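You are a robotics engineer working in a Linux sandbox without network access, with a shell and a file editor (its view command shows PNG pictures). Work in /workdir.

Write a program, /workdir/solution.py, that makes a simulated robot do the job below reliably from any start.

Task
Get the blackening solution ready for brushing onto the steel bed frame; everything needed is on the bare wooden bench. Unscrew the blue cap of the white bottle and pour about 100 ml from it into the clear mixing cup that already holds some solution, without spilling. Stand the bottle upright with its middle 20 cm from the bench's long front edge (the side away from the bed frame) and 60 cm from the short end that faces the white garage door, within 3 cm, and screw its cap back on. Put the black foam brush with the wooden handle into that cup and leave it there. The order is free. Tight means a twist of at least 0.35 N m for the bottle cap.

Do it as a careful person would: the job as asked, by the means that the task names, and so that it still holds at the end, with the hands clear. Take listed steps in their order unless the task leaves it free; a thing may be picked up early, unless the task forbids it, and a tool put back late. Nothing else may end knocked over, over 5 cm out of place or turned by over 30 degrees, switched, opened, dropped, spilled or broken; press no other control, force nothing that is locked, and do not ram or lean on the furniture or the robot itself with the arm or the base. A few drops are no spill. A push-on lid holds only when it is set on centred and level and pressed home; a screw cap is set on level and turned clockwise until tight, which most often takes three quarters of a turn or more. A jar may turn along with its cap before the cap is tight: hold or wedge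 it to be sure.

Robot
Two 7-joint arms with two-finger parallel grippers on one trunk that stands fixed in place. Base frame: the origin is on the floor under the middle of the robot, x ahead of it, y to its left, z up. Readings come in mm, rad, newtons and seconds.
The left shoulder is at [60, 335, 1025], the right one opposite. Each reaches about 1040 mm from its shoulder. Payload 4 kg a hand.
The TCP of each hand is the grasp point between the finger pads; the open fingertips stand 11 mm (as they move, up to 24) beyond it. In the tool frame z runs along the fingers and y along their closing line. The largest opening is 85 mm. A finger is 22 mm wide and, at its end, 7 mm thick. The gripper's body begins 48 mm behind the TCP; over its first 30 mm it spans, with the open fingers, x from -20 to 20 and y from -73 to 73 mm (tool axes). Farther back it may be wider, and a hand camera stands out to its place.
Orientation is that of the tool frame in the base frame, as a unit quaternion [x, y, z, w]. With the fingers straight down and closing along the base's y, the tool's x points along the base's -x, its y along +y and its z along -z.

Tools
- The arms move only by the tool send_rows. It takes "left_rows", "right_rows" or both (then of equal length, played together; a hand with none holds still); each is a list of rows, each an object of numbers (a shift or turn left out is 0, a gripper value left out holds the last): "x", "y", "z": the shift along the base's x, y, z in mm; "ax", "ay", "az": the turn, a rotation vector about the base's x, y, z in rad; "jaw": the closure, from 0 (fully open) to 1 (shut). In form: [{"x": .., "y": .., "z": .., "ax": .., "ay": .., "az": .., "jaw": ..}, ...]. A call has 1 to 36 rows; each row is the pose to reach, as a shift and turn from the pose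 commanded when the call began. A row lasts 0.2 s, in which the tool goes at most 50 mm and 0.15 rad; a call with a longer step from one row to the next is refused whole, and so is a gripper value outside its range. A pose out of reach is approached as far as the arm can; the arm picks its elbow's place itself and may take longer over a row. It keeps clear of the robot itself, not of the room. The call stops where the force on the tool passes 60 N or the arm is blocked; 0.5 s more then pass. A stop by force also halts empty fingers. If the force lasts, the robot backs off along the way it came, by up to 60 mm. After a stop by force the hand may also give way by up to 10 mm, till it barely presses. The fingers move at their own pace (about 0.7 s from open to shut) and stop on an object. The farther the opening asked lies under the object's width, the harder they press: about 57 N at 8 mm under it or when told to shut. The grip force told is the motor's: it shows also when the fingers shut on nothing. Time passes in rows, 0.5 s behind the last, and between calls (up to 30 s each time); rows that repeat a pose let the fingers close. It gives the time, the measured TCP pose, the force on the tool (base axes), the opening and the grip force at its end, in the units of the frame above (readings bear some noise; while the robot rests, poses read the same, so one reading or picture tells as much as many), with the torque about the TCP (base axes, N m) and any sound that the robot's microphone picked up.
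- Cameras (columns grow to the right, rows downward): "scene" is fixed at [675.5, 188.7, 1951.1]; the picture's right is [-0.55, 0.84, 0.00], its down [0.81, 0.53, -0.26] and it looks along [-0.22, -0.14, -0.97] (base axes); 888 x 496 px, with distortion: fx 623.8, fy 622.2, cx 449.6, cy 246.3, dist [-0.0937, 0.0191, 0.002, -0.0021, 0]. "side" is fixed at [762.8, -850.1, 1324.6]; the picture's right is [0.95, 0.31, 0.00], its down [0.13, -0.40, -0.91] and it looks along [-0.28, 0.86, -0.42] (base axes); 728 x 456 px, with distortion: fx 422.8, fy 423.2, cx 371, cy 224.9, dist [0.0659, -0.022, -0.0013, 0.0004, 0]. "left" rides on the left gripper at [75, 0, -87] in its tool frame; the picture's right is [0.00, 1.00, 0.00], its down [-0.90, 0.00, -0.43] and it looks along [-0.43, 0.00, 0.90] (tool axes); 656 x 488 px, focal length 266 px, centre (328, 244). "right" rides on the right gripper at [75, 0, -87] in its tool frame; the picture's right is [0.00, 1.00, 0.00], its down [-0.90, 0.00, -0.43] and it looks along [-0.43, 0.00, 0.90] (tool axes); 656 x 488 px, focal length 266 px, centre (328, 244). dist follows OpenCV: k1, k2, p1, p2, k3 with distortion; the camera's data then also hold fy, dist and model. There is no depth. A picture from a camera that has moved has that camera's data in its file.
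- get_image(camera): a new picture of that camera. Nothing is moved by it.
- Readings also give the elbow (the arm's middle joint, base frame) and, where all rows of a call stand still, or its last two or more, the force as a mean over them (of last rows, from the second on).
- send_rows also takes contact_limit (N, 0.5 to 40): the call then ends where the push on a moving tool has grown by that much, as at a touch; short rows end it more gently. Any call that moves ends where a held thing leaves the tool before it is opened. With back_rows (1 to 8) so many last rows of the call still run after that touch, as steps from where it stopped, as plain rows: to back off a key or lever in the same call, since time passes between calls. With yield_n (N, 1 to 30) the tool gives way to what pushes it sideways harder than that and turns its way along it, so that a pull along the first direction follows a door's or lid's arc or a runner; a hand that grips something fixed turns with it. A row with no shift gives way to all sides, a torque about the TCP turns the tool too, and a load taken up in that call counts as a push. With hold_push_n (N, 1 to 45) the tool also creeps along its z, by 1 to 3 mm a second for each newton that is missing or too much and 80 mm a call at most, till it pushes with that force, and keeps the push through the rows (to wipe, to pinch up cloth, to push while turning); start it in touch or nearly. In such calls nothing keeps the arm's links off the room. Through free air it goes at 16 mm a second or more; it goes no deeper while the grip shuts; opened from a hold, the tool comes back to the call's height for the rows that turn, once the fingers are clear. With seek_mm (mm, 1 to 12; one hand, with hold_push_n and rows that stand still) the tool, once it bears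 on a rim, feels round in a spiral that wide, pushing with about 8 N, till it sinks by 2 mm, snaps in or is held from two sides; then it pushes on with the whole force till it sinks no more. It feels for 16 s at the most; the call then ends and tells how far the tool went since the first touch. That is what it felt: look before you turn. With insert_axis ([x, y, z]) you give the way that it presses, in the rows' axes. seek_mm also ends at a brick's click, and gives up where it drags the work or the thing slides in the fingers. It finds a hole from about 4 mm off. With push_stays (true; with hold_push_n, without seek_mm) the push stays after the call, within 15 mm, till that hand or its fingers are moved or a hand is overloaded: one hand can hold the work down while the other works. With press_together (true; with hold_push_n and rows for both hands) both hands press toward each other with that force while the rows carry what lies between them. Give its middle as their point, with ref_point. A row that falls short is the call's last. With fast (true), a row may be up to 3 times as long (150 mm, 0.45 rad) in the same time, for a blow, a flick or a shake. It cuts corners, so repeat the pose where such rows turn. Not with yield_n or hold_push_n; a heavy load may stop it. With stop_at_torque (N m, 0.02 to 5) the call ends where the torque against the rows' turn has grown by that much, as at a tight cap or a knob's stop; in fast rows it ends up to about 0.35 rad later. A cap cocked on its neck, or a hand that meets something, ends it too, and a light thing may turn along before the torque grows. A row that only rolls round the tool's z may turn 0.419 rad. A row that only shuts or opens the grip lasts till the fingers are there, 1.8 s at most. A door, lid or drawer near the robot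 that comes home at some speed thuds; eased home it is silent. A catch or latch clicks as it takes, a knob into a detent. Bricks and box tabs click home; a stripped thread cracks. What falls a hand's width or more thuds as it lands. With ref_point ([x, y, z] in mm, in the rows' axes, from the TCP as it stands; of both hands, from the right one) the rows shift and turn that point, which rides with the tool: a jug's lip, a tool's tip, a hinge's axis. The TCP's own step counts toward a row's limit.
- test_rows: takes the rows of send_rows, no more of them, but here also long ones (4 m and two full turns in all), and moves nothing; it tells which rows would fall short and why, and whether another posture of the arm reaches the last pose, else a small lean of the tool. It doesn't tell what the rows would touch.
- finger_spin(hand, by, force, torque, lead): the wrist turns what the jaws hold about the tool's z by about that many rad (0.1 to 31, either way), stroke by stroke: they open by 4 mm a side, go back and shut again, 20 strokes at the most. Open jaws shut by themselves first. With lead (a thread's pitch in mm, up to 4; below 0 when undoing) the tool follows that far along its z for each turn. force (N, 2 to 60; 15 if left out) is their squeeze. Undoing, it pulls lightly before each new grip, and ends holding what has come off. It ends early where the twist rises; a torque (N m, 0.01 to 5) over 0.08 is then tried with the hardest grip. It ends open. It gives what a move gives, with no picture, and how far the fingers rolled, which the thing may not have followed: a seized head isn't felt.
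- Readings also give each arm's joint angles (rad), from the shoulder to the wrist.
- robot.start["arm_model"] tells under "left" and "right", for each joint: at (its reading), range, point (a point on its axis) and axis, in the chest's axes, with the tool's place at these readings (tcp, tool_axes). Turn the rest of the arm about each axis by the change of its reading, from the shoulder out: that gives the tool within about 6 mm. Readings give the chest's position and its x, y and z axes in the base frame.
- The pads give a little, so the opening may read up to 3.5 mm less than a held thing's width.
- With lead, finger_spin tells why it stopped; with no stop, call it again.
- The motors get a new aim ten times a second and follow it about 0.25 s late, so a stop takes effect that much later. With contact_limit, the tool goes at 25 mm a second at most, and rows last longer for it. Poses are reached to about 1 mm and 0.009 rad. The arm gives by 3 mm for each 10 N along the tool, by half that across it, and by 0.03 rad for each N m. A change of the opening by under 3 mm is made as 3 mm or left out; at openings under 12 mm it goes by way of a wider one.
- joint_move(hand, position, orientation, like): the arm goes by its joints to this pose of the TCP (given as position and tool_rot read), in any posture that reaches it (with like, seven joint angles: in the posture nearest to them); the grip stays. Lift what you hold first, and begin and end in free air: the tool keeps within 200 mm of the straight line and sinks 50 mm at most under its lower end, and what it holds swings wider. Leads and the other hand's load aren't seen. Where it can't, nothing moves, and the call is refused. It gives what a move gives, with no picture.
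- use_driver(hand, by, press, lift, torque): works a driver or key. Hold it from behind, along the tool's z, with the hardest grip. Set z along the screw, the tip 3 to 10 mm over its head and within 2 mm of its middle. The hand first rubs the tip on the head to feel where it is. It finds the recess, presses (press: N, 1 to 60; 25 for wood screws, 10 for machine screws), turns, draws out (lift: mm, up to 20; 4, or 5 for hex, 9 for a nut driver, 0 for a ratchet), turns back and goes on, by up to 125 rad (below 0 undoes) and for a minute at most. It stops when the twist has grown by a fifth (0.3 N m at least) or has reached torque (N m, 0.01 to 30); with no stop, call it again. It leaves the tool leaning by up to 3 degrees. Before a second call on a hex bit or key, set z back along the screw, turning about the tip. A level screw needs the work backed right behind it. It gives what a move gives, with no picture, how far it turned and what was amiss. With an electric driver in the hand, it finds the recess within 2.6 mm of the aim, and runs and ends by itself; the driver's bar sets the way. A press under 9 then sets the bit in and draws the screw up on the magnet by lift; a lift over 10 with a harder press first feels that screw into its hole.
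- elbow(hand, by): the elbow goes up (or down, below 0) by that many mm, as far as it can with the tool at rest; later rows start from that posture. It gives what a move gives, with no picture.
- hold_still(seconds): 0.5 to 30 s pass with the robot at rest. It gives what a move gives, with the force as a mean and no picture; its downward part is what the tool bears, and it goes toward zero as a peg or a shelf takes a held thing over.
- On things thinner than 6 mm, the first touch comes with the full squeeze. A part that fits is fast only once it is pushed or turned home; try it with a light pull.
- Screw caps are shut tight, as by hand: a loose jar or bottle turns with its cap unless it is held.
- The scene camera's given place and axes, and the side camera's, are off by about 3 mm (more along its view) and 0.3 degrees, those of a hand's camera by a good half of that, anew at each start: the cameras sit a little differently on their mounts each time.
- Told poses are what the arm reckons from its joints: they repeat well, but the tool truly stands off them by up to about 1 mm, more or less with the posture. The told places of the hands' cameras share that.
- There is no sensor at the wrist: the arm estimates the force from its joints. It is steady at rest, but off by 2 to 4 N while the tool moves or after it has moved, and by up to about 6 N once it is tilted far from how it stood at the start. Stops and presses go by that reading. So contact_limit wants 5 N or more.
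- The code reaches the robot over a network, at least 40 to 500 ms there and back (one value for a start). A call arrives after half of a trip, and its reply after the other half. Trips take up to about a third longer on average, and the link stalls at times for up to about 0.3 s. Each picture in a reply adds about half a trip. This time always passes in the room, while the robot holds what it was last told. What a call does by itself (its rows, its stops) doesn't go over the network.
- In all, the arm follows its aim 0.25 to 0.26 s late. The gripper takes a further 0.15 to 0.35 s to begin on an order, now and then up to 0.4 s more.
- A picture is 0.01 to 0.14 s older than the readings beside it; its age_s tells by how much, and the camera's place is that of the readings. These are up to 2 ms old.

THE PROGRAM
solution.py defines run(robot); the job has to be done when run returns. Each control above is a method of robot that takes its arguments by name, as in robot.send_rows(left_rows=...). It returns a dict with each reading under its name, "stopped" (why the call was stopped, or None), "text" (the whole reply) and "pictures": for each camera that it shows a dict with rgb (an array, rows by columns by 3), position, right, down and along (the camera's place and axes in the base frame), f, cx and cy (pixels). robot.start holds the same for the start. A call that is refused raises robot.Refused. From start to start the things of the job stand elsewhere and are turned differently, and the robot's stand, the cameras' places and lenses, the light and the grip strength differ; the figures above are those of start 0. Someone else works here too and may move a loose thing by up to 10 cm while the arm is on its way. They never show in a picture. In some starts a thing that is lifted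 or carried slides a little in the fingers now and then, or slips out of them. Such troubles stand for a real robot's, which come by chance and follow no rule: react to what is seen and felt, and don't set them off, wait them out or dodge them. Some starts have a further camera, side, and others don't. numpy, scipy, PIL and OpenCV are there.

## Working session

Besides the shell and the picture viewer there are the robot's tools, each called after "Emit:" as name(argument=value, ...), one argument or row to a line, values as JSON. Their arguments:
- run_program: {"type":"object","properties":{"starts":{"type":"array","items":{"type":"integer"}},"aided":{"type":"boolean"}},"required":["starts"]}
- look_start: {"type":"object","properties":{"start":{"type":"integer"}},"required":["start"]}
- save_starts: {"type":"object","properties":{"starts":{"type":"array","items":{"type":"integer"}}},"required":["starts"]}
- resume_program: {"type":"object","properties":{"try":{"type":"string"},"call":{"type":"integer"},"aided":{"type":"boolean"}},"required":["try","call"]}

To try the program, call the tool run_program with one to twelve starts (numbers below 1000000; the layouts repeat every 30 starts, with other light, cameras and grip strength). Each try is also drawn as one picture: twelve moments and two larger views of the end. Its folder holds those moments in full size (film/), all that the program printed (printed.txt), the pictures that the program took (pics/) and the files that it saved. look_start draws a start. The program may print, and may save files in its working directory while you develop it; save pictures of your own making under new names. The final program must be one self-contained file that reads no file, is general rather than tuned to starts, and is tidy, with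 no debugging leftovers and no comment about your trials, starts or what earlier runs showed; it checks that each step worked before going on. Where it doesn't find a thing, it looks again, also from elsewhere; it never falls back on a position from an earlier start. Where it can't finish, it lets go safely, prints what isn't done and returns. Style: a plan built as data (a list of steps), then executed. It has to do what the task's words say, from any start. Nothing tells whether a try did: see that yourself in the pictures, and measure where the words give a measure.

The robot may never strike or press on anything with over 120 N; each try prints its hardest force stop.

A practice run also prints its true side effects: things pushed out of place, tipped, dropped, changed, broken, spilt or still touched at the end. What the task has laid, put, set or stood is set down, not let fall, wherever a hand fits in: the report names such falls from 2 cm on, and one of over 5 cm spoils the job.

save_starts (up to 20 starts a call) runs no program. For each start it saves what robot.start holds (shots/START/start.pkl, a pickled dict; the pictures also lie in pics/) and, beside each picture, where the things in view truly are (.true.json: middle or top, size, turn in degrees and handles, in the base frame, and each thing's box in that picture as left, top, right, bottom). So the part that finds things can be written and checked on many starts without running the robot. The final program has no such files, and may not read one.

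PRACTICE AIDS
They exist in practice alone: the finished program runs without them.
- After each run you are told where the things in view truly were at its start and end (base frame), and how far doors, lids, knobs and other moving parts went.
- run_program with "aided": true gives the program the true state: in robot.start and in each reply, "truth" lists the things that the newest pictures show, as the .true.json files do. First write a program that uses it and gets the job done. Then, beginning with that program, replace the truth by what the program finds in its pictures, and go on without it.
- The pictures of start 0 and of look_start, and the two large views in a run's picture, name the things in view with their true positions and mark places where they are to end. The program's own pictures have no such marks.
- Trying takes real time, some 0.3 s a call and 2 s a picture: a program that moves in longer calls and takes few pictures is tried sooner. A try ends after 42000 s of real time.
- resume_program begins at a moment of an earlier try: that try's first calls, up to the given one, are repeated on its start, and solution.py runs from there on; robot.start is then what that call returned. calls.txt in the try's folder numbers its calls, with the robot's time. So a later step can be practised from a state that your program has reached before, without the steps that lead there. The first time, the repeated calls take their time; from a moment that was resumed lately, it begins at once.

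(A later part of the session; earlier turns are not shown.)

```bash
cd /workdir && sed -n 1,400p src/g_job.py
```

```text
# ---------------------------------------------------------------- the job

BOTTLE_SQUEEZE, CAP_SQUEEZE = 2 * BOTTLE_RADIUS - 12.5, 2 * CAP_RADIUS - 9
LEAST_SCORES = {"bottle": (0.52, 0.36), "cup": (0.42, 0.42), "brush": (0.66, 0.5), "cap": (0.62, 0.62)}
RUNNING_EXCESS = 14.0    # by so many millilitres the level looks too high while the stream runs
ATTEMPTS = 8

Hold = namedtuple("Hold", "hand grip home firm")


class Job:
    """The state of the work, and its steps. A step that has failed can be begun again."""

    def __init__(self, robot):
        self.link = Link(robot)
        self.left, self.right = self.hands = Hand(self.link, "left"), Hand(self.link, "right")
        self.left.other, self.right.other = self.right, self.left
        self.room = None
        self.scene_error = np.zeros(3)    # what has to be added to places that the scene camera shows
        self.grip = None                  # how the left hand holds the bottle
        self.bottle_sight = None          # where its camera saw the bottle when it was taken
        self.capped = True                # the cap is on the neck
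        self.cap_seat = None              # how high the left camera saw the cap when it was tight
        self.cap_aim = None               # where the right camera sees a top that is straight under it, in tool axes
        self.cap_sight = None             # where it saw the cap when that was taken
        self.cup_held = None              # the millilitres in the cup before pouring
        self.poured = 0.0
        self.spurned = []                 # places from which the level in the cup was not to be seen
        self.brush_hold = None            # the hand with the brush, its grip, where it may lay it, whether that grip is deep

    # ------------------------------------------------------------ looking

    def overview(self, camera="scene"):
        picture = dict(self.link.picture(camera))
        if camera == "scene":
            picture["position"] = picture["position"] + self.scene_error
        circle = heading(rad(np.arange(0, 360, 45.0))) @ np.array([picture["right"], picture["down"], picture["along"]])
        return View(picture, [ball[:3] + 0.85 * ball[3] * circle for hand in self.hands for ball in hand.balls])

    def spot(self, name, view, near=None, radius=0):
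        """Where the view shows the thing, or None."""
        close = near is not None and norm(view.origin - on_bench(near)) < 480
        if name == "brush":
            pose, value = find_brush(view, self.room, near, radius)
        else:
            score = {"cup": rim_score if close else cup_score, "cap": loose_cap_score,
                     "bottle": bottle_score if self.capped else open_bottle_score}[name]
            cup = None if name == "cup" else self.room.cup
            pose, value = find_round(lambda v, xy: score(v, xy) * (cup is None or norm(xy - cup) > RIM_RADIUS),
                                     view, self.room, near, radius)
        note("t %.0f" % self.link.readings["clock"], name, "close" if close else "far", pose, "%.2f" % value)  #dbg
        return pose if value >= LEAST_SCORES[name][int(close)] else None

    def park(self):
        """Takes the hands out of the way, the steeper one first, but for the one that holds the bottle."""
        for hand in sorted(self.hands, key=lambda hand: hand.R[2, 2]):
            if hand is self.right or self.grip is None:
                hand.park()

    def views(self):
        """Ever more looks at the bench: from the fixed cameras, then from the free hands."""
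        yield self.overview()
        self.park()
        yield self.overview()
        if "side" in self.link.robot.start["pictures"]:
            yield self.overview("side")
        for hand in self.hands:
            for y in () if len(hand.load) else (1.0, 0.1):
                p, R = hand.arm.shoulder * (1, y, 1) + (450, 0, 110), tool_axes(0.0, rad(66))
                if np.isfinite(hand.plan_travel(p, R)[0]):
                    hand.travel(p, R)
                    yield hand.view()
                    hand.park()

    def search(self, name):
        """Notes where the thing is, looking near where it was and then anywhere. Tells whether it is found."""
        known = getattr(self.room, name)
        for view in self.views():
            pose = None if known is None else self.spot(name, view, known, 125)
            if pose is None:
                pose = self.spot(name, view)
            if pose is not None:
                self.note_place(name, pose)
                return True
        return False

    def locate(self, name):
        if not self.search(name):
            raise Trouble(f"the {name} is nowhere to be seen")
        return getattr(self.room, name)

    def note_place(self, name, pose):
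        """Takes over a place seen from afar if the thing has been moved; a closer look may have told the old one."""
        known = getattr(self.room, name)
        if known is None or norm(pose[:2] - known[:2]) > 13 or np.abs(wrap(pose[2:] - known[2:])).sum() > 0.08:
            if known is not None: note("MOVED", name, known, pose)  #dbg
            setattr(self.room, name, pose)

    def update(self):
        """Notes where the things on the bench are now, as far as the scene camera shows them. Gives its view."""
        view = self.overview()
        self.room.set_clutter(carve([view], self.room, self.room.heights))
        for name in LEAST_SCORES:
            known = getattr(self.room, name)
            pose = None if known is None else self.spot(name, view, known, 125)
            if pose is not None:
                self.note_place(name, pose)
        return view

    def look_around(self):
        """Cuts the clutter down to what further looks leave of it."""
        for view in self.views():
            self.room.set_clutter(carve([view], self.room, self.room.heights))

    def survey(self):
        views = [self.overview(), self.left.view(), self.right.view()]
        bench = find_bench(views)
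        if bench is None:
            self.set_room(Room(Bench((400.0, 700.0), 0.0)))
            views = list(self.views())[1:]
            bench = find_bench(views)
            if bench is None:
                raise Trouble("the bench's edges are not to be seen")
        note("bench", bench.corner, bench.yaw)  #dbg
        self.set_room(Room(bench))
        for name in ("cup", "bottle", "brush"):
            setattr(self.room, name, self.spot(name, views[0]))
        self.room.set_clutter(find_clutter(views, self.room))
        for name in ("cup", "bottle", "brush"):
            if getattr(self.room, name) is None and self.search(name):
                self.room.set_clutter(find_clutter(views, self.room))

    def set_room(self, room):
        self.room = self.left.room = self.right.room = room

    # ------------------------------------------------------------ the bottle

    def take_bottle(self):
        """Takes the bottle from the side, looking again all the way in."""
        if self.grip is not None:
            return self.see_bottle()
        left, room = self.left, self.room
        self.right.park()
        if left.width < FULL_OPENING - 3:
            left.grip(FULL_OPENING)
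        for _ in range(ATTEMPTS):
            yaws, costs = side_costs(left, self.locate("bottle"))
            yaw = yaws[cheapest(costs + np.abs(yaws - rad(-35)) / 8, "take the bottle")]
            left.travel(*side_approach(room.bottle, yaw, STAND_OFF))
            if self.close_in(yaw):
                return self.squeeze_bottle()
        raise Trouble("the bottle was never where the hand went")

    def close_in(self, yaw):
        """Brings the open fingers round the bottle. Tells whether it has stayed where it was."""
        left, room = self.left, self.room
        for back, leeway in ((60.0, 25.0), (0.0, 12.0)):
            xy = self.spot("bottle", left.view(), room.bottle, 20)
            if xy is None or norm(xy - room.bottle) > leeway:
                if not back:
                    left.go(*side_approach(room.bottle, yaw, STAND_OFF))
                return False
            room.bottle = xy
            yaws, costs = side_costs(left, xy)
            if np.isinf(costs[np.argmin(np.abs(yaws - yaw))]):
                return False
            left.go(*side_approach(xy, yaw, back), step=16)
        return True

    def squeeze_bottle(self):
        """Closes the fingers on the middle of the bottle that stands between them."""
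        left = self.left
        slide, self.capped = self.sight_bottle()
        if abs(slide[0]) > 4:
            left.go(left.p + slide[0] * SIDE_GRIP.thing(left.p, left.R)[1][:, 0], step=10)
        left.grip(BOTTLE_SQUEEZE)
        self.grip, left.load, self.room.bottle = SIDE_GRIP, SIDE_GRIP.load(BOTTLE_BALLS), None
        self.check_bottle()
        self.bottle_sight, self.capped = self.sight_bottle()

    def holds_bottle(self):
        return abs(self.left.width - 2 * BOTTLE_RADIUS) < 8 and self.left.read("grasp_force") > 15

    def check_bottle(self):
        if not self.holds_bottle():
            raise Trouble("the bottle is not in the hand")

    def sight_bottle(self):
        """How the left camera sees the bottle, from where it belongs between the fingers, and whether its cap is on."""
        view, (origin, frame) = self.left.view(), SIDE_GRIP.thing(self.left.p, self.left.R)

        def pose(slide):
            foot, axes = slid(slide)
            return origin + foot @ frame.T, axes[..., 2] @ frame.T

        slide, value = find_within(lambda s: held_score(view, *pose(s)), (-28, -3, -30, -0.3), (24, 3, 10, 0.25), (2, 1, 1.5, 0.06))
        note("held", slide, "%.2f" % value, wears_cap(view, *pose(slide)), self.left.width)  #dbg
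        if value < 0.45:
            raise Trouble("the bottle is not to be seen between the fingers")
        return slide, wears_cap(view, *pose(slide))

    def see_bottle(self):
        """Notes whether the standing bottle's cap is on, or how the lifted bottle sits between the fingers now."""
        self.check_bottle()
        slide, capped = self.sight_bottle()
        if self.bottle_place()[2] < 3:
            self.capped = capped
        else:
            self.grip = SIDE_GRIP.after(*slid((slide - self.bottle_sight * (0, 0, 1, 0)) * (1, 0, 1, abs(slide[3]) > 0.045)))
            self.left.load = self.grip.load(BOTTLE_BALLS)

    def bottle_slide(self):
        """How far the pads have moved on the bottle."""
        return norm(self.grip.tool_p - SIDE_GRIP.tool_p)

    def bottle_place(self):
        """The held bottle's x, y, height over the bench and heading."""
        foot, axes = self.grip.thing(self.left.p, self.left.R)
        return np.r_[foot - BENCH_TOP * UP, np.arctan2(axes[1, 0], axes[0, 0])]

    def carry(self, p, R):
        """Lifts the bottle and takes it along the way."""
        self.left.go(p[0], R[0], step=15)
        self.check_bottle()
        self.left.go(p[1:], R[1:], step=22, swing=0.08)
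        self.see_bottle()

    def set_down(self, place):
        """Lowers the bottle till it stands, and lets it settle between the open fingers."""
        p, R = self.grip.tool(on_bench(place), turn(UP, place[3]))
        self.left.go(p + 15 * UP, R, step=15)
        self.left.touch(p - 1.0 * UP, force=9)
        self.check_bottle()
        note("set down", self.bottle_place())  #dbg
        self.room.bottle = self.bottle_place()[:2]
        self.left.grip(FULL_OPENING)
        self.grip, self.left.load = None, NO_BALLS

    def stand_for_work(self):
        """Has the bottle stand, freshly held, where the right hand reaches its top."""
        self.take_bottle()
        self.update()
        place = self.bottle_place()
        cost = work_costs(self.left, self.right, place[None])[0]
        note("work cost here %.2f" % cost, place)  #dbg
        if place[2] < 3 and self.grip is SIDE_GRIP and cost < 0.9:
            return
        self.right.park()
        place, way = plan_work_spot(self.left, self.right, self.grip, place)
        note("work spot", place)  #dbg
        self.carry(*way)
        self.set_down(place)
        self.left.go(*side_approach(self.room.bottle, place[3], 0.0))
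        self.squeeze_bottle()

    def leave_bottle(self, spots, costs):
        """Stands the held bottle on the best of the spots, backs away and looks whether it stands there."""
        start = self.bottle_place()
        spot = spots[cheapest(costs, "find room for the bottle")]
        yaws, costs = side_costs(self.left, spot)
        ends = np.c_[np.tile(spot, (len(yaws), 1)), 0 * yaws, yaws]
        place, way = best_carry(self.left, self.grip, start, ends, costs + np.abs(yaws - start[3]) / 8, "bring the bottle there")
        self.carry(*way)
        self.set_down(place)
        self.left.go(*side_approach(self.room.bottle, place[3], STAND_OFF), step=20)
        xy = self.spot("bottle", self.left.view(), spot, 30)
        if xy is None or norm(xy - spot) > 12:
            raise Trouble("the bottle does not stand where it should")
        self.left.park()

    def place_bottle(self):
        self.take_bottle()
        self.right.park()
        self.update()
        offsets = np.vstack([r * heading(rad(np.arange(0, 360, 45.0)))[:, :2] for r in (0, 8, 16)])
        spots = self.room.bench.point(GOAL_FROM_FRONT, GOAL_FROM_END) + offsets
        self.leave_bottle(spots, strain(standing_gap(self.room, spots), 2, 10) + norm(offsets) / 16)

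    def stand_bottle_aside(self):
        if self.grip is not None:
            spots = self.room.bench.point(*grid(np.arange(80, 230, 20.0), np.arange(150, 800, 30.0)))
            self.leave_bottle(spots, strain(standing_gap(self.room, spots), 10, 70) + norm(spots - self.left.p[:2]) / 1000)

    # ------------------------------------------------------------ the cap

    def look_down(self, view, score, xy):
        """The place of a round top under the right hand."""
        found, value = find_round(score, view, self.room, xy, 20)
        note("top", found, "%.2f" % value, xy)  #dbg
        if value < 0.4:
            raise Trouble("what the hand came for is not under it")
        return found

    def reach_round_cap(self, score, xy, top, wrist):
        """Brings the open fingers round the cap; two looks from opposite sides cancel the camera's own error."""
        right, over, half_turn = self.right, on_bench(xy, top + CAP_LOOK), np.copysign(np.pi, wrist)
        right.grip(CAP_OPENING)
        right.travel(over, right.upright(over, wrist - half_turn))
        first = self.look_down(right.view(), score, xy)
        right.roll(half_turn * right.arm.sense[6])
        second = self.look_down(right.view(), score, xy)
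        if norm(first - second) > 10:
            raise Trouble("the two looks at the cap disagree")
        xy, R = (first + second) / 2, tool_axes(np.arctan2(right.R[1, 0], right.R[0, 0]), np.pi / 2)
        self.cap_aim = (on_bench(second) - on_bench(xy)) @ R
        right.go(on_bench(xy, top + CAP_GRIP + np.array([60, 26])), R, step=15)
        if right.touch(on_bench(xy, top + CAP_GRIP), force=10, step=4):
            right.go(on_bench(xy, top + CAP_LOOK), R, step=15)
            raise Trouble("the fingers met something on their way round the cap")

    def holds_cap(self):
        return abs(self.right.width - 2 * CAP_RADIUS) < 4 and self.right.read("grasp_force") > 5

    def see_cap(self, view):
        """Where the right camera sees the held cap, from where it belongs, in tool axes."""
        p, R = self.right.p, self.right.R
        shift, value = find_within(lambda s: held_cap_score(view, p + (s + (CAP_GRIP + CAP_HEIGHT) * UP) @ R.T, -R[:, 2]),
                                   (-10, -4, -22), (10, 4, 16), (1, 0.7, 1.5))
        note("cap in hand", shift, "%.2f" % value, self.right.width)  #dbg
        if value < 0.3 or not self.holds_cap():
            raise Trouble("the cap is not in the hand")
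        return shift

    def spin(self, **how):
        """Turns the cap. Tells why that has stopped."""
        text = self.link.call("finger_spin", hand="right", force=40, **how)["text"]
        note("spin", how, self.right.p, self.right.width, self.right.read("joint angles"), text[text.find("fingers rolled"):].replace("\n", " | "))  #dbg
        self.check_bottle()
        return text.partition("stopped:")[2].strip()

    def cap_level(self):
        """How high the left camera sees the cap on the held bottle; endless where it sees none."""
        view, place = self.left.view(), self.bottle_place()
        seat = on_bench(place, CAP_TOP - CAP_HEIGHT)
        foot, value = find_within(lambda p: worn_cap_score(view, p), seat - (16, 16, 8), seat + (16, 16, 14), (1.5, 1.5, 1))
        note("cap seen at", foot - on_bench(place), "%.2f" % value)  #dbg
        return foot[2] if value > 0.35 else np.inf

    def unscrew(self):
        right = self.right
        if self.cap_seat is None:
            self.cap_seat = self.cap_level()
        self.reach_round_cap(top_score, self.bottle_place()[:2], CAP_TOP, -WRIST_END)
        for _ in range(3):
            self.spin(by=-14.0, torque=1.5, lead=-3.0)
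            if self.holds_cap():
                break
        else:
            raise Trouble("the cap has not come off")
        right.load = CAP_BALLS
        right.go(on_bench(right.p, CAP_TOP + 60), step=8)
        self.see_bottle()
        if self.capped:
            raise Trouble("the cap is still on the neck")

    def lay_cap(self):
        """Lays the cap on the bench if the right hand has it."""
        right = self.right
        if right.load is CAP_BALLS:
            xy = plan_cap_spot(right)
            right.travel(on_bench(xy, 75), right.upright(on_bench(xy, 75)))
            shift = self.see_cap(right.view())
            right.go(on_bench(xy, CAP_HEIGHT + CAP_GRIP + max(shift[2], 0) + 14), step=15)
            right.touch(on_bench(xy, CAP_HEIGHT + CAP_GRIP + 1), force=8)
            note("cap laid", right.p)  #dbg
            right.grip(CAP_OPENING)
            right.load, self.room.cap = NO_BALLS, xy
            right.go(on_bench(xy, CAP_HEIGHT + CAP_LOOK), step=20)
            self.room.cap = self.look_down(right.view(), loose_cap_score, xy)

    def take_cap(self):
        right = self.right
        self.reach_round_cap(loose_cap_score, self.locate("cap"), CAP_HEIGHT + BENCH_SHY, WRIST_END)
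        right.grip(CAP_SQUEEZE)
        self.cap_sight = self.see_cap(right.view())
        if abs(self.cap_sight[0]) > 7:
            raise Trouble("the cap is not in the middle of the fingers")
        right.load, self.room.cap = CAP_BALLS, None
        right.go(on_bench(right.p, CAP_LOOK), step=12)

    def uncap(self):
        if self.right.load is not CAP_BALLS:
            self.stand_for_work()
            if self.capped:
                self.unscrew()
        self.lay_cap()
        if self.room.cap is None:
            self.search("cap")

    def set_cap_on(self):
        """Brings the held cap down over the neck and leaves it there, with the fingers round it."""
        right, xy = self.right, self.bottle_place()[:2]
        over, on_rim = on_bench(xy, CAP_TOP + CAP_LOOK), NECK_TOP + CAP_HEIGHT + CAP_GRIP + BENCH_SHY
        R = right.upright(over, WRIST_END)
        right.travel(over, R)
        for _ in range(2):
            view = right.view()
            slide = self.see_cap(view) - self.cap_sight
```

```bash
cd /workdir && sed -n 400,760p src/g_job.py
```

```text
            slide = self.see_cap(view) - self.cap_sight
            if slide[2] < -11:
                raise Trouble("the cap has slid too far between the fingers")
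            xy = self.look_down(view, mouth_score, xy)
            over[:2] = xy - (R @ (self.cap_aim + slide * (abs(slide[0]) > 2.5, 0, 0)))[:2]
            right.go(over, R)
        right.go(on_bench(over, on_rim + slide[2] + 6), R, step=12)
        self.left.view()  #dbg
        reply = right.send([{}] * 3, hold_push_n=9, seek_mm=4)
        note("seek", right.p, right.read("force"), reply["stopped"], reply["text"][-200:].replace("\n", " | "))  #dbg
        slide = self.see_cap(right.view()) - self.cap_sight
        note("sunk %.1f" % (BENCH_TOP + on_rim + slide[2] - right.p[2]))  #dbg
        if right.p[2] > BENCH_TOP + on_rim + slide[2] - 5:
            right.go(over, R, step=12)
            raise Trouble("the cap has not gone over the neck")
        right.load, self.capped = NO_BALLS, True
        if norm(slide) > 4:
            right.grip(CAP_OPENING)
            right.go(right.p + R @ (slide * (1, 0, 1)), step=8)

    def recap(self):
        right = self.right
        self.lay_cap()
        self.take_bottle()
        if not self.capped and not self.search("cap"):
            self.stand_bottle_aside()
            self.locate("cap")
        self.stand_for_work()
        if self.capped:
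            self.unscrew()
            self.lay_cap()
        self.take_cap()
        self.set_cap_on()
        for _ in range(3):
            why = self.spin(by=14.0, torque=CAP_TWIST, lead=3.0)
            if why:
                break
        right.grip(CAP_OPENING)
        right.go(on_bench(right.p, CAP_TOP + CAP_LOOK), step=15)
        if "twist" not in why or not self.cap_level() < min(self.cap_seat + 2.5, BENCH_TOP + CAP_TOP):
            raise Trouble("the cap has not gone home")
        right.park()

    # ------------------------------------------------------------ pouring

    def watch(self):
        """The right camera's view, without what the bottle hides."""
        foot, axes = self.grip.thing(self.left.p, self.left.R)
        return self.right.view(rings(BOTTLE[:4] + (0, 4), foot, axes), rings(BOTTLE[3:] + (2, 5), foot, axes))

    def stand_by_cup(self):
        """Has the bottle beside the cup and the right camera over it. Gives the heading and the side for pouring."""
        left, right, room = self.left, self.right, self.room
        right.park()
        self.take_bottle()
        if self.bottle_slide() > 16:
            self.stand_for_work()
        self.update()
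        if room.cup is None:
            self.locate("cup")
        yaw, side, way, watch = plan_pour(left, right, self.grip, self.bottle_place(), self.spurned)
        self.carry(*way)
        left.go(*pour_poses(self.grip, room.cup, yaw, side, 0.0), step=15)
        right.travel(*watch)
        self.see_bottle()
        if self.bottle_slide() > 16:
            raise Trouble("the bottle has slid too far between the fingers")
        view = self.watch()
        cup = self.spot("cup", view, room.cup, 115)
        if cup is None:
            self.spurned.append(view.origin)
            right.park()
            self.locate("cup")
            raise Trouble("the cup was not under the camera")
        error, room.cup = cup - room.cup, cup
        if norm(error) > 20:
            raise Trouble("the cup has been moved")
        if norm(error) < 13:
            self.scene_error[:2] += error
        if find_level(view, cup)[1] < 0.2:
            self.spurned.append(view.origin)
            raise Trouble("the level in the cup is not to be seen")
        return yaw, side

    def pour(self):
        """Tilts in steps till it runs, then by what is missing; the last word has the level at rest."""
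        yaw, side = self.stand_by_cup()
        left, cup = self.left, self.room.cup

        def tilt():
            return np.arccos(min(self.grip.thing(left.p, left.R)[1][2, 2], 1.0))

        def tilt_to(angle, swing):
            angles = np.linspace(tilt(), min(angle, MOST_TILT), 12)
            left.go(*pour_poses(self.grip, cup, yaw, side, angles), step=20, swing=swing)
            self.check_bottle()

        def volume():
            view = self.watch()
            note("t %.1f tilt %.1f holds %.0f level %.2f clear %.2f cup %.2f" % (self.link.readings["clock"], np.degrees(tilt()), retained(tilt()), *find_level(view, cup), rim_score(view, cup)), "ml %.0f" % (cup_volume(find_level(view, cup)[0]) - (self.cup_held or 0)))  #dbg
            if rim_score(view, cup) < 0.3:
                raise Trouble("the cup is no longer under the bottle")
            return cup_volume(find_level(view, cup)[0])

        def missing(wait=0.0):
            if wait:
                self.link.call("hold_still", seconds=wait)
                self.see_bottle()
            self.poured = volume() - self.cup_held
            return POUR_ML - self.poured

        def can_tilt_on():
            return tilt() < MOST_TILT - 0.05

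        try:
            tilt_to(DRY_TILT, 0.08)
            self.see_bottle()
            if self.poured < 8:
                self.cup_held = volume()
            wanted = missing()
            if wanted < 8:
                return
            while can_tilt_on():
                tilt_to(tilt_for(retained(tilt()) - min(28, max(wanted, 15))), 0.05)
                if missing() < wanted - 8:
                    break
            keep = []
            for _ in range(4):
                keep.append(retained(tilt()) - missing(1.5) - RUNNING_EXCESS)
                if retained(tilt()) < np.mean(keep[-2:]) + 6 or not can_tilt_on():
                    break
                tilt_to(tilt_for(np.mean(keep[-2:])), 0.006)
            for _ in range(3):
                steepest, empty = tilt(), not can_tilt_on()
                tilt_to(steepest - 0.3, 0.1)
                wanted = missing(2.5)
                if wanted < 9 or empty:
                    break
                tilt_to(steepest - 0.05, 0.05)
                tilt_to(tilt_for(retained(steepest) - 0.8 * wanted), 0.008)
                self.link.call("hold_still", seconds=2.0)
        finally:
            if self.holds_bottle():
                tilt_to(0.0, 0.1)
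        volume()  #dbg

    # ------------------------------------------------------------ the brush

    def holds_brush(self, hand):
        return abs(hand.width - 2 * HANDLE_RADIUS) < 4

    def check_brush(self):
        if not self.holds_brush(self.brush_hold.hand):
            raise Trouble("the brush is not in the hand")

    def pinch_brush(self, hand, grip):
        """Closes the fingertips on the handle of the lying brush."""
        room = self.room
        p, R = grip.tool(*level(room.brush))
        hand.grip(BRUSH_OPENING)
        hand.travel(way_in(p, R)[0], R)
        view, offsets = hand.view(), np.arange(-20, 21, 2.0)
        pose, value = find_near(lambda b: near_brush_score(view, b), room.brush, offsets, offsets, offsets[::2] / 130)
        note("brush near", pose, "%.2f" % value)  #dbg
        if value < 0.48:
            raise Trouble("the brush is not under the hand")
        p, R = grip.tool(*level(pose))
        hand.go(way_in(p, R)[1:3], R, step=15)
        if hand.touch(p, force=8, step=2.5):
            hand.go(hand.p + 1.5 * UP)
        view = hand.view()
        note("handle", hand.p - p, *find_near(lambda b: handle_score(view, b), pose, offsets[7:14], offsets[7:14], offsets[9:12] / 60))  #dbg
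        hand.grip(0)
        note("brush width", hand.width, hand.p)  #dbg
        if not self.holds_brush(hand):
            raise Trouble("the fingers have missed the handle")
        hand.load, self.brush_hold, room.brush = grip.load(BRUSH_BALLS), Hold(hand, grip, pose, False), None

    def hand_over(self, deep):
        """Lets the other hand take the handle's end deep between its pads."""
        giver, grip, home, _ = self.brush_hold
        taker = giver.other
        p, R = deep.tool(*grip.thing(giver.p, giver.R))
        taker.grip(BRUSH_OPENING)
        taker.travel(way_in(p, R)[0], R)
        self.check_brush()
        taker.go(way_in(p, R)[1:], R, step=15)
        taker.view()  #dbg
        self.check_brush()
        taker.grip(0)
        note("taken over", taker.width, giver.width, taker.read("force"), giver.read("force"))  #dbg
        if not self.holds_brush(taker):
            raise Trouble("the other hand has missed the handle")
        giver.grip(BRUSH_OPENING)
        giver.load, taker.load, self.brush_hold = NO_BALLS, deep.load(BRUSH_BALLS), Hold(taker, deep, home, True)
        giver.go(way_in(giver.p, giver.R)[0], step=20)
        giver.park()

    def take_brush(self):
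        """Brings the brush, close over the bench, to where both hands reach it, and hands it over there."""
        room = self.room
        for _ in range(3):
            if self.brush_hold is not None and self.brush_hold.firm:
                return
            self.lay_brush()
            self.park()
            try:
                hand, grip, way, pose, deep = plan_pick(self.hands, self.locate("brush"))
            except NoWay:
                if room.bottle is not None and norm(room.bottle - room.brush[:2]) < BRUSH_LENGTH:
                    self.take_bottle()
                    self.stand_bottle_aside()
                raise
            self.pinch_brush(hand, grip)
            hand.go(*way, step=22)
            self.brush_hold = Hold(hand, grip, pose, False)
            if deep is not None:
                self.hand_over(deep)
        raise Trouble("the brush could not be handed over")

    def release_brush(self):
        self.check_brush()
        hand = self.brush_hold.hand
        hand.grip(BRUSH_OPENING)
        hand.load, self.brush_hold = NO_BALLS, None

    def lay_brush(self):
        """Lays the brush on the bench if a hand has it."""
        if self.brush_hold is not None:
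            hand, grip, home, _ = self.brush_hold
            hand.other.park()
            p, R = grip.tool(*level(home, BRUSH_CARRY))
            if norm(hand.p - p) > 20:
                hand.travel(p, R)
            balls = place_balls(hand_balls(BRUSH_OPENING), p, R)
            hand.touch(p - (np.min(balls[:, 2] - balls[:, 3]) - BENCH_TOP) * UP, force=8, step=4)
            self.release_brush()
            self.room.brush = home
            hand.go(way_in(hand.p, R)[0], step=20)
            hand.park()

    def check_cup(self):
        """Makes sure that the scene camera shows the cup nowhere else, and no bare wood in its place."""
        cup, view = self.room.cup, self.update()
        note("bare at cup %.2f" % view.share(view.wood, rings([(20, 15), (20, 28)], on_bench(cup))))  #dbg
        if self.room.cup is not cup or view.share(view.wood, rings([(20, 15), (20, 28)], on_bench(cup))) > 0.5:
            raise Trouble("the cup has been moved")

    def dip_brush(self):
        room = self.room
        self.locate("cup")
        self.take_brush()
        hand, grip = self.brush_hold[:2]
        cost, yaw, lean = (value[0] for value in plan_dip(hand, grip[None]))
        note("dip", hand.name, cost, yaw, lean)  #dbg
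        if not np.isfinite(cost):
            self.lay_brush()
            raise Trouble("this grip won't get the brush into the cup")
        hand.travel(*dip_poses(grip, room.cup, yaw, lean, HIGH_CARRY))
        self.check_cup()
        hand.view()  #dbg
        if hand.touch(dip_poses(grip, room.cup, yaw, lean, 70)[0], force=7, step=5):
            raise Trouble("the brush has met something over the cup")
        self.check_cup()
        met = hand.touch(dip_poses(grip, room.cup, yaw, lean, 0)[0], force=7, step=4)
        note("dipped", met, hand.p - dip_poses(grip, room.cup, yaw, lean, 0)[0], hand.width)  #dbg
        if met and norm(hand.p - dip_poses(grip, room.cup, yaw, lean, 0)[0]) > 35:
            raise Trouble("the brush has not gone down into the cup")
        self.release_brush()
        room.dipped = True
        hand.go(backing_away(hand.p, hand.R), step=15)
        hand.view()  #dbg
        hand.park()
        view = self.update()
        note("dipped score %.2f" % dipped_score(view, room.cup))  #dbg
        room.brush = self.spot("brush", view)
        if room.brush is not None:
            room.dipped = False
            raise Trouble("the brush lies on the bench")

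    # ------------------------------------------------------------ at the end, and after a trouble

    def look_over(self):
        """Makes sure that the bottle has stayed in its place."""
        goal = self.room.bench.point(GOAL_FROM_FRONT, GOAL_FROM_END)
        if self.grip is not None or norm(self.locate("bottle") - goal) > 22:
            self.place_bottle()

    def recover(self):
        """Notes what the hands have lost, and frees them."""
        left, right = self.hands
        left.view(); right.view(); self.overview()  #dbg
        if self.grip is not None and not self.holds_bottle():
            self.grip, left.load = None, NO_BALLS
            left.grip(FULL_OPENING)
            left.follow([left.p - 90 * left.R[:, 2] * (1, 1, 0.3)], left.R, step=20)
        if right.load is CAP_BALLS and not self.holds_cap():
            right.load = NO_BALLS
        if self.brush_hold is not None and not self.holds_brush(self.brush_hold.hand):
            self.brush_hold.hand.load, self.brush_hold = NO_BALLS, None
        for hand in self.hands:
            if not len(hand.load) and hand.width < CAP_OPENING - 5:
                hand.grip(CAP_OPENING)

    def let_go(self):
        """Sets down whatever the hands hold, and takes them out of the way."""
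        for part in (self.lay_cap, self.lay_brush, self.right.park, self.stand_bottle_aside, self.left.park):
            try:
                part()
            except Trouble as trouble:
                print(f"Letting go: {trouble}.")
                self.recover()


Step = namedtuple("Step", "what do needs", defaults=(None,))
PLAN = [
    Step("find the bench and the things on it", Job.survey),
    Step("unscrew the cap", Job.uncap, needs=Job.survey),
    Step("pour 100 ml into the cup", Job.pour, needs=Job.uncap),
    Step("screw the cap back on", Job.recap, needs=Job.uncap),
    Step("stand the bottle in its place", Job.place_bottle, needs=Job.survey),
    Step("put the brush into the cup", Job.dip_brush, needs=Job.survey),
    Step("see that the bottle has stayed in its place", Job.look_over, needs=Job.place_bottle),
]


def attempt(job, step):
    """Does the step, beginning it again after a trouble. Tells whether it is done; if not, the hands have let go."""
    troubles = [None]
    for _ in range(ATTEMPTS):
        try:
            note("t %.0f" % job.link.readings["clock"], "=====", step.what)  #dbg
            if troubles[-1] is NoWay and troubles.count(NoWay) == 1:
                job.look_around()
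            step.do(job)
            return True
        except Trouble as trouble:
            print(f"Trying to {step.what}: {trouble}.")
            note("TROUBLE", trouble)  #dbg
            troubles.append(type(trouble))
            job.recover()
    job.let_go()
    return False


def run(robot):
    job, done = Job(robot), [None]
    for step in PLAN:
        if step.needs in done and attempt(job, step):
            done.append(step.do)
    print(f"Poured about {job.poured:.0f} ml.")
    for step in PLAN:
        if step.do not in done:
            print(f"Not done: {step.what}.")
    note("t %.0f" % job.link.readings["clock"], "END poured %.0f" % job.poured)  #dbg
```

```bash
cd /workdir && cat dev/p8.py dev/c1.py dev/lib.py dev/ed.py src/build.sh dev/x_hang.py; ls runs | tail -30
```

```text
from p1 import *
for s in map(int,sys.argv[1:]):
    job=setup(s); room=job.room; out=['%2d'%s]; park(job.left); park(job.right); room.bottle=room.bench.point(200.,600.); t=time.time()
    try: brush_chain(job,out)
    except Trouble as e: out+=['TROUBLE',str(e)]
    print(*out,'t%.0f'%(time.time()-t),flush=True)
from lib import *
import os
def toolpose(p):
    A=np.array([p['right'],p['down'],p['along']]); R=A.T@CAMERA_AXES; R=Rotation.from_matrix(R).as_matrix()
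    return np.array(p['position'])-R@CAMERA_AT,R
def handview(f,width):
    P=pic(f); p,R=toolpose(P); return View(P,[p+b@R.T for b in hand_blocks(width)]),p,R
if __name__=='__main__':
    out=[]
    for f in sorted(glob.glob('/workdir/runs/00[789]*/pics/*_right.json')):
        f=f[:-5]; P=json.load(open(f+'.json')); p,R=toolpose(P)
        if R[2,2]>-0.99: continue
        im=cv2.imread(f+'.png').astype(float)
        # fingers at width 33?
        a=im[300:306,322:334].mean((0,1)); fl=im[285:300,280:286].mean(); fr=im[285:300,370:376].mean()
        if a[0]>a[2]*1.08 and fl<130 and fr<130: out.append(f)
    json.dump(out,open('/workdir/dev/inhand.json','w')); print(len(out)); print(' '.join(x.split('runs/')[1].replace('/pics','').replace('_right','') for x in out))
import sys, glob, json, pickle, time; sys.path.insert(0,'/workdir')
_src=''.join(open(f).read() for f in sorted(glob.glob('/workdir/src/*.py')))
open('/tmp/all.py','w').write(_src)
exec(compile(_src,'/tmp/all.py','exec'))
from geo import load, pic
from tab import truth
np.set_printoptions(precision=2,suppress=True,linewidth=170)
def sub(path, old, new, count=1):
    path='/workdir/src/'+path; s=open(path).read(); assert s.count(old)>=1, (path, old[:60]); open(path,'w').write(s.replace(old,new,count))
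def cut(path, a, b, new):
    path='/workdir/src/'+path; s=open(path).read(); i=s.index(a); j=s.index(b,i) if b else len(s); open(path,'w').write(s[:i]+new+s[j:])
#!/bin/bash
# build.sh [final] [extra files] -> solution.py
cd /workdir
if [ "$1" = final ]; then cat src/*.py | grep -v '#dbg' > solution.py
else cat src/*.py "$@" > solution.py; fi
python3 -m py_compile solution.py && wc -l solution.py


def run(robot):
    job = Job(robot)
    job.survey()
    for k in range(2):
        attempt(job, Step("take the brush", Job.take_brush))
        hand, grip, home, _ = job.brush_hold
        xy = job.room.bench.point(140.0, job.room.bench.measure(home)[1])
        back = hand.arm.shoulder[:2] - xy
        try:
            hand.view()
            hand.travel(*dip_poses(grip, xy, np.arctan2(back[1], back[0]), 0.0, 30))
        except Trouble as trouble:
            note("X LOST in travel", trouble)
            job.recover()
            continue
        home, R = hand.p, hand.R
        hand.view()
        for j, off in enumerate([(0, 0, 20), (-30, 40, 30), (-30, -50, 30), (0, 30, 10), (-20, -30, 30)] * 6 + [(0, 0, 0)]):
            stopped = hand.follow([home + off], R, step=10)
            hand.view()
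            note("X move", j, "t %.1f" % job.link.readings["clock"], hand.p, hand.width, hand.read("grasp_force"), "LOST" if stopped else "")
            if stopped or not job.holds_brush(hand):
                job.recover()
                break
        else:
            break
    attempt(job, Step("dip the brush", Job.dip_brush))
    note("t %.0f" % job.link.readings["clock"], "END")
010_start18
010_start2
010_start24
010_start25
010_start26
010_start27
010_start28
010_start29
010_start3
010_start5
011_start10
011_start12
011_start25
011_start28
012_start10
012_start12
012_start25
012_start28
013_start0
013_start10
013_start12
013_start20
013_start25
013_start28
014_start0
014_start12
014_start20
014_start25
014_start28
014_start7
```

```bash
cd /workdir && cat dev/p1.py dev/p7.py; cat runs/013_start20/notes.txt | cut -c1-220 | head -80
```

```text
# offline planner test on saved starts
from lib import *
class Fake:
    class Refused(Exception): pass
    def __init__(s,d): s.start=d
    def get_image(s,camera): return {'pictures':s.start['pictures']}
def put(hand,p,R,width=None):
    q,e,_=hand.arm.solve(p,R); r=hand.link.readings
    r[hand.name+'_position']=p; r[hand.name+'_tool_rot']=Rotation.from_matrix(R).as_quat(); r[hand.name+'_joint angles']=q; r[hand.name+'_elbow']=e
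    if width is not None: r[hand.name+'_grip_width']=width
def trav(hand,p,R):
    c=hand.plan_travel(p,R); dq=np.abs(np.diff(np.vstack([hand.read('joint angles'),c[3]]),axis=0)).max(1).sum(); put(hand,p,R); return '%.1f(%d,%d,%.1f%s)'%(*c[:3],dq,'v'*(len(c[3])-1))
def park(h):
    rest=h.arm.shoulder + (305, np.sign(h.arm.shoulder[1]) * 215, 130)
    return trav(h,rest,h.upright(rest))
import lib; lib.note=lambda *a:None
def setup(s):
    d=load(s); job=Job(Fake(d)); job.link.readings=dict(d); job.survey(); return job
def hold(job): job.grip=SIDE_GRIP; job.left.load=SIDE_GRIP.load(BOTTLE_BALLS); job.room.bottle=None
def brush_chain(job,out):
    room=job.room
    for _ in range(3):
        lib.note=lambda *a:out.append('\n     '+' '.join(map(str,a)))
        move,way=plan_pick(job.hands,room.brush); lib.note=lambda *a:None
        hand,grip,pose,dip=move
        p,R=grip.tool(*level(room.brush)); job.link.readings[hand.name+'_grip_width']=64; out+=[trav(hand,way_in(p,R)[0],R)]
        if dip is not None: break
        p,R=grip.tool(*level(pose)); room.brush=pose; put(hand,way_in(p,R)[0],R,64); out+=[park(hand)]
    else: raise Trouble('no dip')
    room.brush=None; room.dipped=True; p,R=grip.tool(*dipping(room.cup,*dip,0)); put(hand,backing_away(p,R)[-1],R,64); out+=[park(hand)]
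def chain(job,out):
    L,Rr=job.hands; room=job.room
    try:
        out+=[park(Rr)]; yaws,costs=side_costs(L,room.bottle); k=cheapest(costs+np.abs(yaws-rad(-35))/8,'take'); yaw=yaws[k]
        out+=['take %.0f %.1f'%(np.degrees(yaw),costs[k]),trav(L,*side_approach(room.bottle,yaw,STAND_OFF))]
        put(L,*side_approach(room.bottle,yaw,0.),68.5); hold(job); place=job.bottle_place()
        c=work_costs(L,Rr,place[None])[0]; out+=['here %.1f'%c]
        if c>=0.9:
            place,(p,R)=plan_work_spot(L,Rr,job.grip,place); put(L,*side_approach(place[:2],place[3],0.)); out+=['->%d,%d,%d %.1f lift %d'%(*place[:2],np.degrees(place[3]),work_costs(L,Rr,place[None])[0],p[0,2]-883)]
        over=on_bench(place,CAP_TOP+CAP_LOOK); Rr.link.readings['right_grip_width']=52; out+=[trav(Rr,over,Rr.upright(over,0.54))]; Rr.load=CAP_BALLS; put(Rr,over,Rr.upright(over,0),33)
        xy=plan_cap_spot(Rr); out+=['cap %d,%d'%tuple(xy),trav(Rr,on_bench(xy,75),Rr.upright(on_bench(xy,75)))]; Rr.load=NO_BALLS; room.cap=xy; put(Rr,on_bench(xy,107),Rr.R,52)
        out+=[park(Rr)]
        lib.note=lambda *a:out.append(' '.join(map(str,a[:1])))
        yaw,side,way,watch=plan_pour(L,Rr,job.grip,job.bottle_place(),[]); lib.note=lambda *a:None
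        put(L,way[0][-1],way[1][-1]); eye=watch[0]+watch[1]@CAMERA_AT
        out+=['eye %d %d'%(norm(eye[:2]-room.cup),eye[2]-800),trav(Rr,*watch),park(Rr)]
        place,(p,R)=plan_work_spot(L,Rr,job.grip,job.bottle_place()); put(L,*side_approach(place[:2],place[3],0.)); out+=['\n      ->%d,%d,%d %.1f'%(*place[:2],np.degrees(place[3]),work_costs(L,Rr,place[None])[0])]
        over=on_bench(xy,CAP_HEIGHT+2+CAP_LOOK); out+=[trav(Rr,over,Rr.upright(over,0.54))]; put(Rr,over,Rr.upright(over,-2.6),33); Rr.load=CAP_BALLS; room.cap=None
        over=on_bench(place,CAP_TOP+CAP_LOOK); out+=[trav(Rr,over,Rr.upright(over,WRIST_END))]; Rr.load=NO_BALLS; out+=[park(Rr)]
        goal=room.bench.point(200.,600.); yaws,costs=side_costs(L,goal); ends=np.c_[np.tile(goal,(len(yaws),1)),0*yaws,yaws]
        e,(p,R)=best_carry(L,job.grip,place,ends,costs+np.abs(yaws-place[3])/8,'goal'); out+=['goal gap %d yaw %d lift %d'%(standing_gap(room,goal),np.degrees(e[3]),p[0,2]-883)]
        job.grip=None; L.load=NO_BALLS; room.bottle=goal; put(L,*side_approach(goal,e[3],STAND_OFF),85); out+=[park(L)]
        brush_chain(job,out)
    except Trouble as e: out+=['TROUBLE',str(e)]
    return out
if __name__=='__main__':
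  for s in map(int,sys.argv[1:]):
    t=time.time(); job=setup(s); room=job.room; out=['%2d'%s]; T=truth(s)
    out+=['err b%.0f c%.0f br%.0f'%tuple(norm(np.array(T[n]['centre'][:2])-getattr(room,k)[:2]) for n,k in (('blackener bottle','bottle'),('mixing cup','cup'),('foam brush','brush')))]
    print(*chain(job,out),'t%.0f'%(time.time()-t),flush=True)
# planner on random layouts: p7.py seed count
from p1 import *
rnd=np.random.default_rng(int(sys.argv[1]))
for n in range(int(sys.argv[2])):
    s=int(rnd.integers(40)); job=setup(s); room=job.room; B=room.bench
    while True:
        b=B.point(rnd.uniform(45,240),rnd.uniform(280,780)); c=B.point(rnd.uniform(55,235),rnd.uniform(90,520)); r=np.r_[B.point(rnd.uniform(60,245),rnd.uniform(520,1040)),rnd.uniform(-3.14,3.14)]
        g=B.point(200.,600.); pts=r[:2]+np.linspace(-87,87,8)[:,None]*heading(r[2])[:2]
        if norm(b-c)>115 and norm(pts-b).min()>70 and norm(pts-c).min()>85 and norm(c-g)>125 and norm(pts-g).min()>55 and B.measure(pts)[:,0].min()>8 and B.measure(pts)[:,0].max()<290: break
    room.bottle,room.cup,room.brush=b,c,r
    out=chain(job,[]); bad='TROUBLE' in out
    print('BAD' if bad else 'ok',s,'front %.0f'%B.corner[0],np.round(b),np.round(c),np.round(r,1),out[-1] if bad else '','| RELAY' if 'relay' in out else '',flush=True)
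bench [503.14 600.8 ] -0.0004044784750932209
t 0 cup far [558.5  349.31] 0.70
t 0 bottle far [599.6   89.96] 0.79
t 0 brush far [ 606.93 -207.79    5.54] 0.81
t 0 ===== take the brush
right travel [ 364.93 -544.81 1154.8 ] cost 0.31 0.0 0.0 1 [-0.61  0.14 -0.    1.36 -0.    1.64  2.39]
left travel [ 365.07  545.19 1154.8 ] cost 0.26 0.0 0.0 1 [-0.61  0.14  0.    1.36 -0.    1.64  2.39]
t 15 brush far [ 606.29 -207.35    5.54] 0.81
brush plan 0.74 2 right [-0.    0.   18.35] [1. 0. 0.] [55.89  8.52  0.  ] [0.37 0.   0.93]
right travel [ 606.93 -207.79  926.35] cost 0.48 0.0 0.0 1 [ 0.22  0.69 -0.    1.25  0.    1.2  -0.96]
brush near [ 602.1  -206.43    5.56] 0.65
handle [0.3  0.03 0.55] [ 609.54 -212.47    5.54] 0.367696218947606
brush width 10.0 [ 602.5 -206.4  827.2]
left travel [548.33 -94.45 876.88] cost 0.97 0.0 260.0 1 [ 0.69  0.25  0.    1.93  0.21 -0.22 -0.19]
taken over 10.0 10.0 [3.5 3.5 0. ] [-0.4 -0.3 -0.6]
right travel [ 364.93 -544.81 1154.8 ] cost 0.28 0.0 0.0 1 [-0.61  0.14 -0.    1.36  0.    1.64 -0.92]
X move 0 t 65.8 [ 616.4 -156.9  859.2] 10.0 64.2 
X move 1 t 68.1 [ 586.9 -116.5  869.9] 10.0 65.1 
X move 2 t 71.2 [ 585.8 -207.2  869.4] 10.0 64.7 
X move 3 t 74.2 [ 616.4 -126.9  850.1] 10.0 64.5 
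X move 4 t 76.7 [ 596.6 -187.   870. ] 10.0 64.6 
X move 5 t 78.7 [ 615.9 -156.4  858.7] 10.0 65.0 
X move 6 t 81.0 [ 586.3 -116.7  870.2] 10.0 65.1 
X move 7 t 84.3 [ 586.2 -207.3  869.4] 10.0 65.3 
X move 8 t 87.3 [ 616.6 -126.   849.5] 10.0 64.3 
X move 9 t 89.8 [ 596.4 -187.2  870.3] 10.0 65.3 
X move 10 t 91.8 [ 616.5 -156.6  858.4] 10.0 64.7 
X move 11 t 94.1 [ 586.  -116.5  870. ] 10.0 64.7 
left stopped: stopped in row 11 (left hand): the held thing left the tool; the commanded pose is now the measured one [ 585.9 -207.6  869.8] [4.5 5.7 0.8]
X move 12 t 97.3 [ 585.9 -207.6  869.8] 0.0 52.1 LOST
t 100 ===== dip the brush
t 100 cup far [558.46 349.27] 0.70
left travel [ 365.07  545.19 1154.8 ] cost 0.77 180.0 0.0 1 [-0.61  0.14  0.    1.36  0.    1.64 -0.05]
t 110 brush far [ 615.25 -235.25    5.57] 0.81
brush plan 0.65 1 right [ 1.99  0.   20.19] [ 0.97  0.   -0.22] [  7.54 -19.    -0.35] [0.62 0.   0.79]
right travel [ 633.71 -251.34  925.62] cost 0.25 0.0 0.0 1 [ 0.05  0.87 -0.    0.93 -0.16  1.51 -0.75]
brush near [ 616.94 -239.74    5.58] 0.49
handle [ 0.44 -0.38  0.71] [ 625.9  -245.02    5.58] 0.2842523424542597
brush width 10.0 [ 618.9 -241.5  828.9]
left travel [ 554.16 -131.24  901.93] cost 0.75 0.0 110.0 1 [ 0.58  0.5   0.    1.73  1.74 -0.38 -1.44]
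taken over 10.0 10.0 [2.1 5.3 1. ] [-0.8 -0.4  0.5]
right travel [ 364.93 -544.81 1154.8 ] cost 0.23 0.0 0.0 1 [-0.61  0.14 -0.    1.36  0.    1.64 -0.99]
dip left 0.5018280907800429 3.351032163829113 0.0
left travel [ 558.5   349.31 1102.5 ] cost 1.16 110.0 50.0 2 [0.07 0.01 0.   1.72 0.24 0.78 2.75]
joint_move refused [ 0.65  0.72 -0.01  1.53  1.67 -0.32 -1.41] [ 0.38  0.45 -0.08  1.53  1.15  0.04  0.03]
posture off [ 0.6   0.45  0.26  1.54  1.7  -0.09 -0.63] [ 0.38  0.45 -0.08  1.53  1.15  0.04  0.03]
joint_move refused [ 0.6   0.45  0.26  1.54  1.7  -0.09 -0.63] [0.07 0.01 0.   1.72 0.24 0.78 2.75]
posture off [ 1.51  0.33  1.87  1.75  2.67 -0.85  0.27] [0.07 0.01 0.   1.72 0.24 0.78 2.75]
t 160 bottle far [599.8   89.91] 0.79
t 160 cup far [558.46 349.27] 0.70
bare at cup 0.00
t 165 bottle far [599.8   89.91] 0.79
t 165 cup far [558.94 348.61] 0.70
bare at cup 0.00
dipped False [-0.2  -0.41 -0.3 ] 9.5
left travel [ 365.07  545.19 1154.8 ] cost 0.56 50.0 0.0 1 [-0.61  0.14  0.    1.36 -0.    1.64  0.4 ]
t 185 bottle far [599.8   89.91] 0.79
t 185 cup far [558.7  349.27] 0.67
dipped score 0.01
t 185 brush far [968.9  -95.86   2.27] 0.32
t 185 END
```

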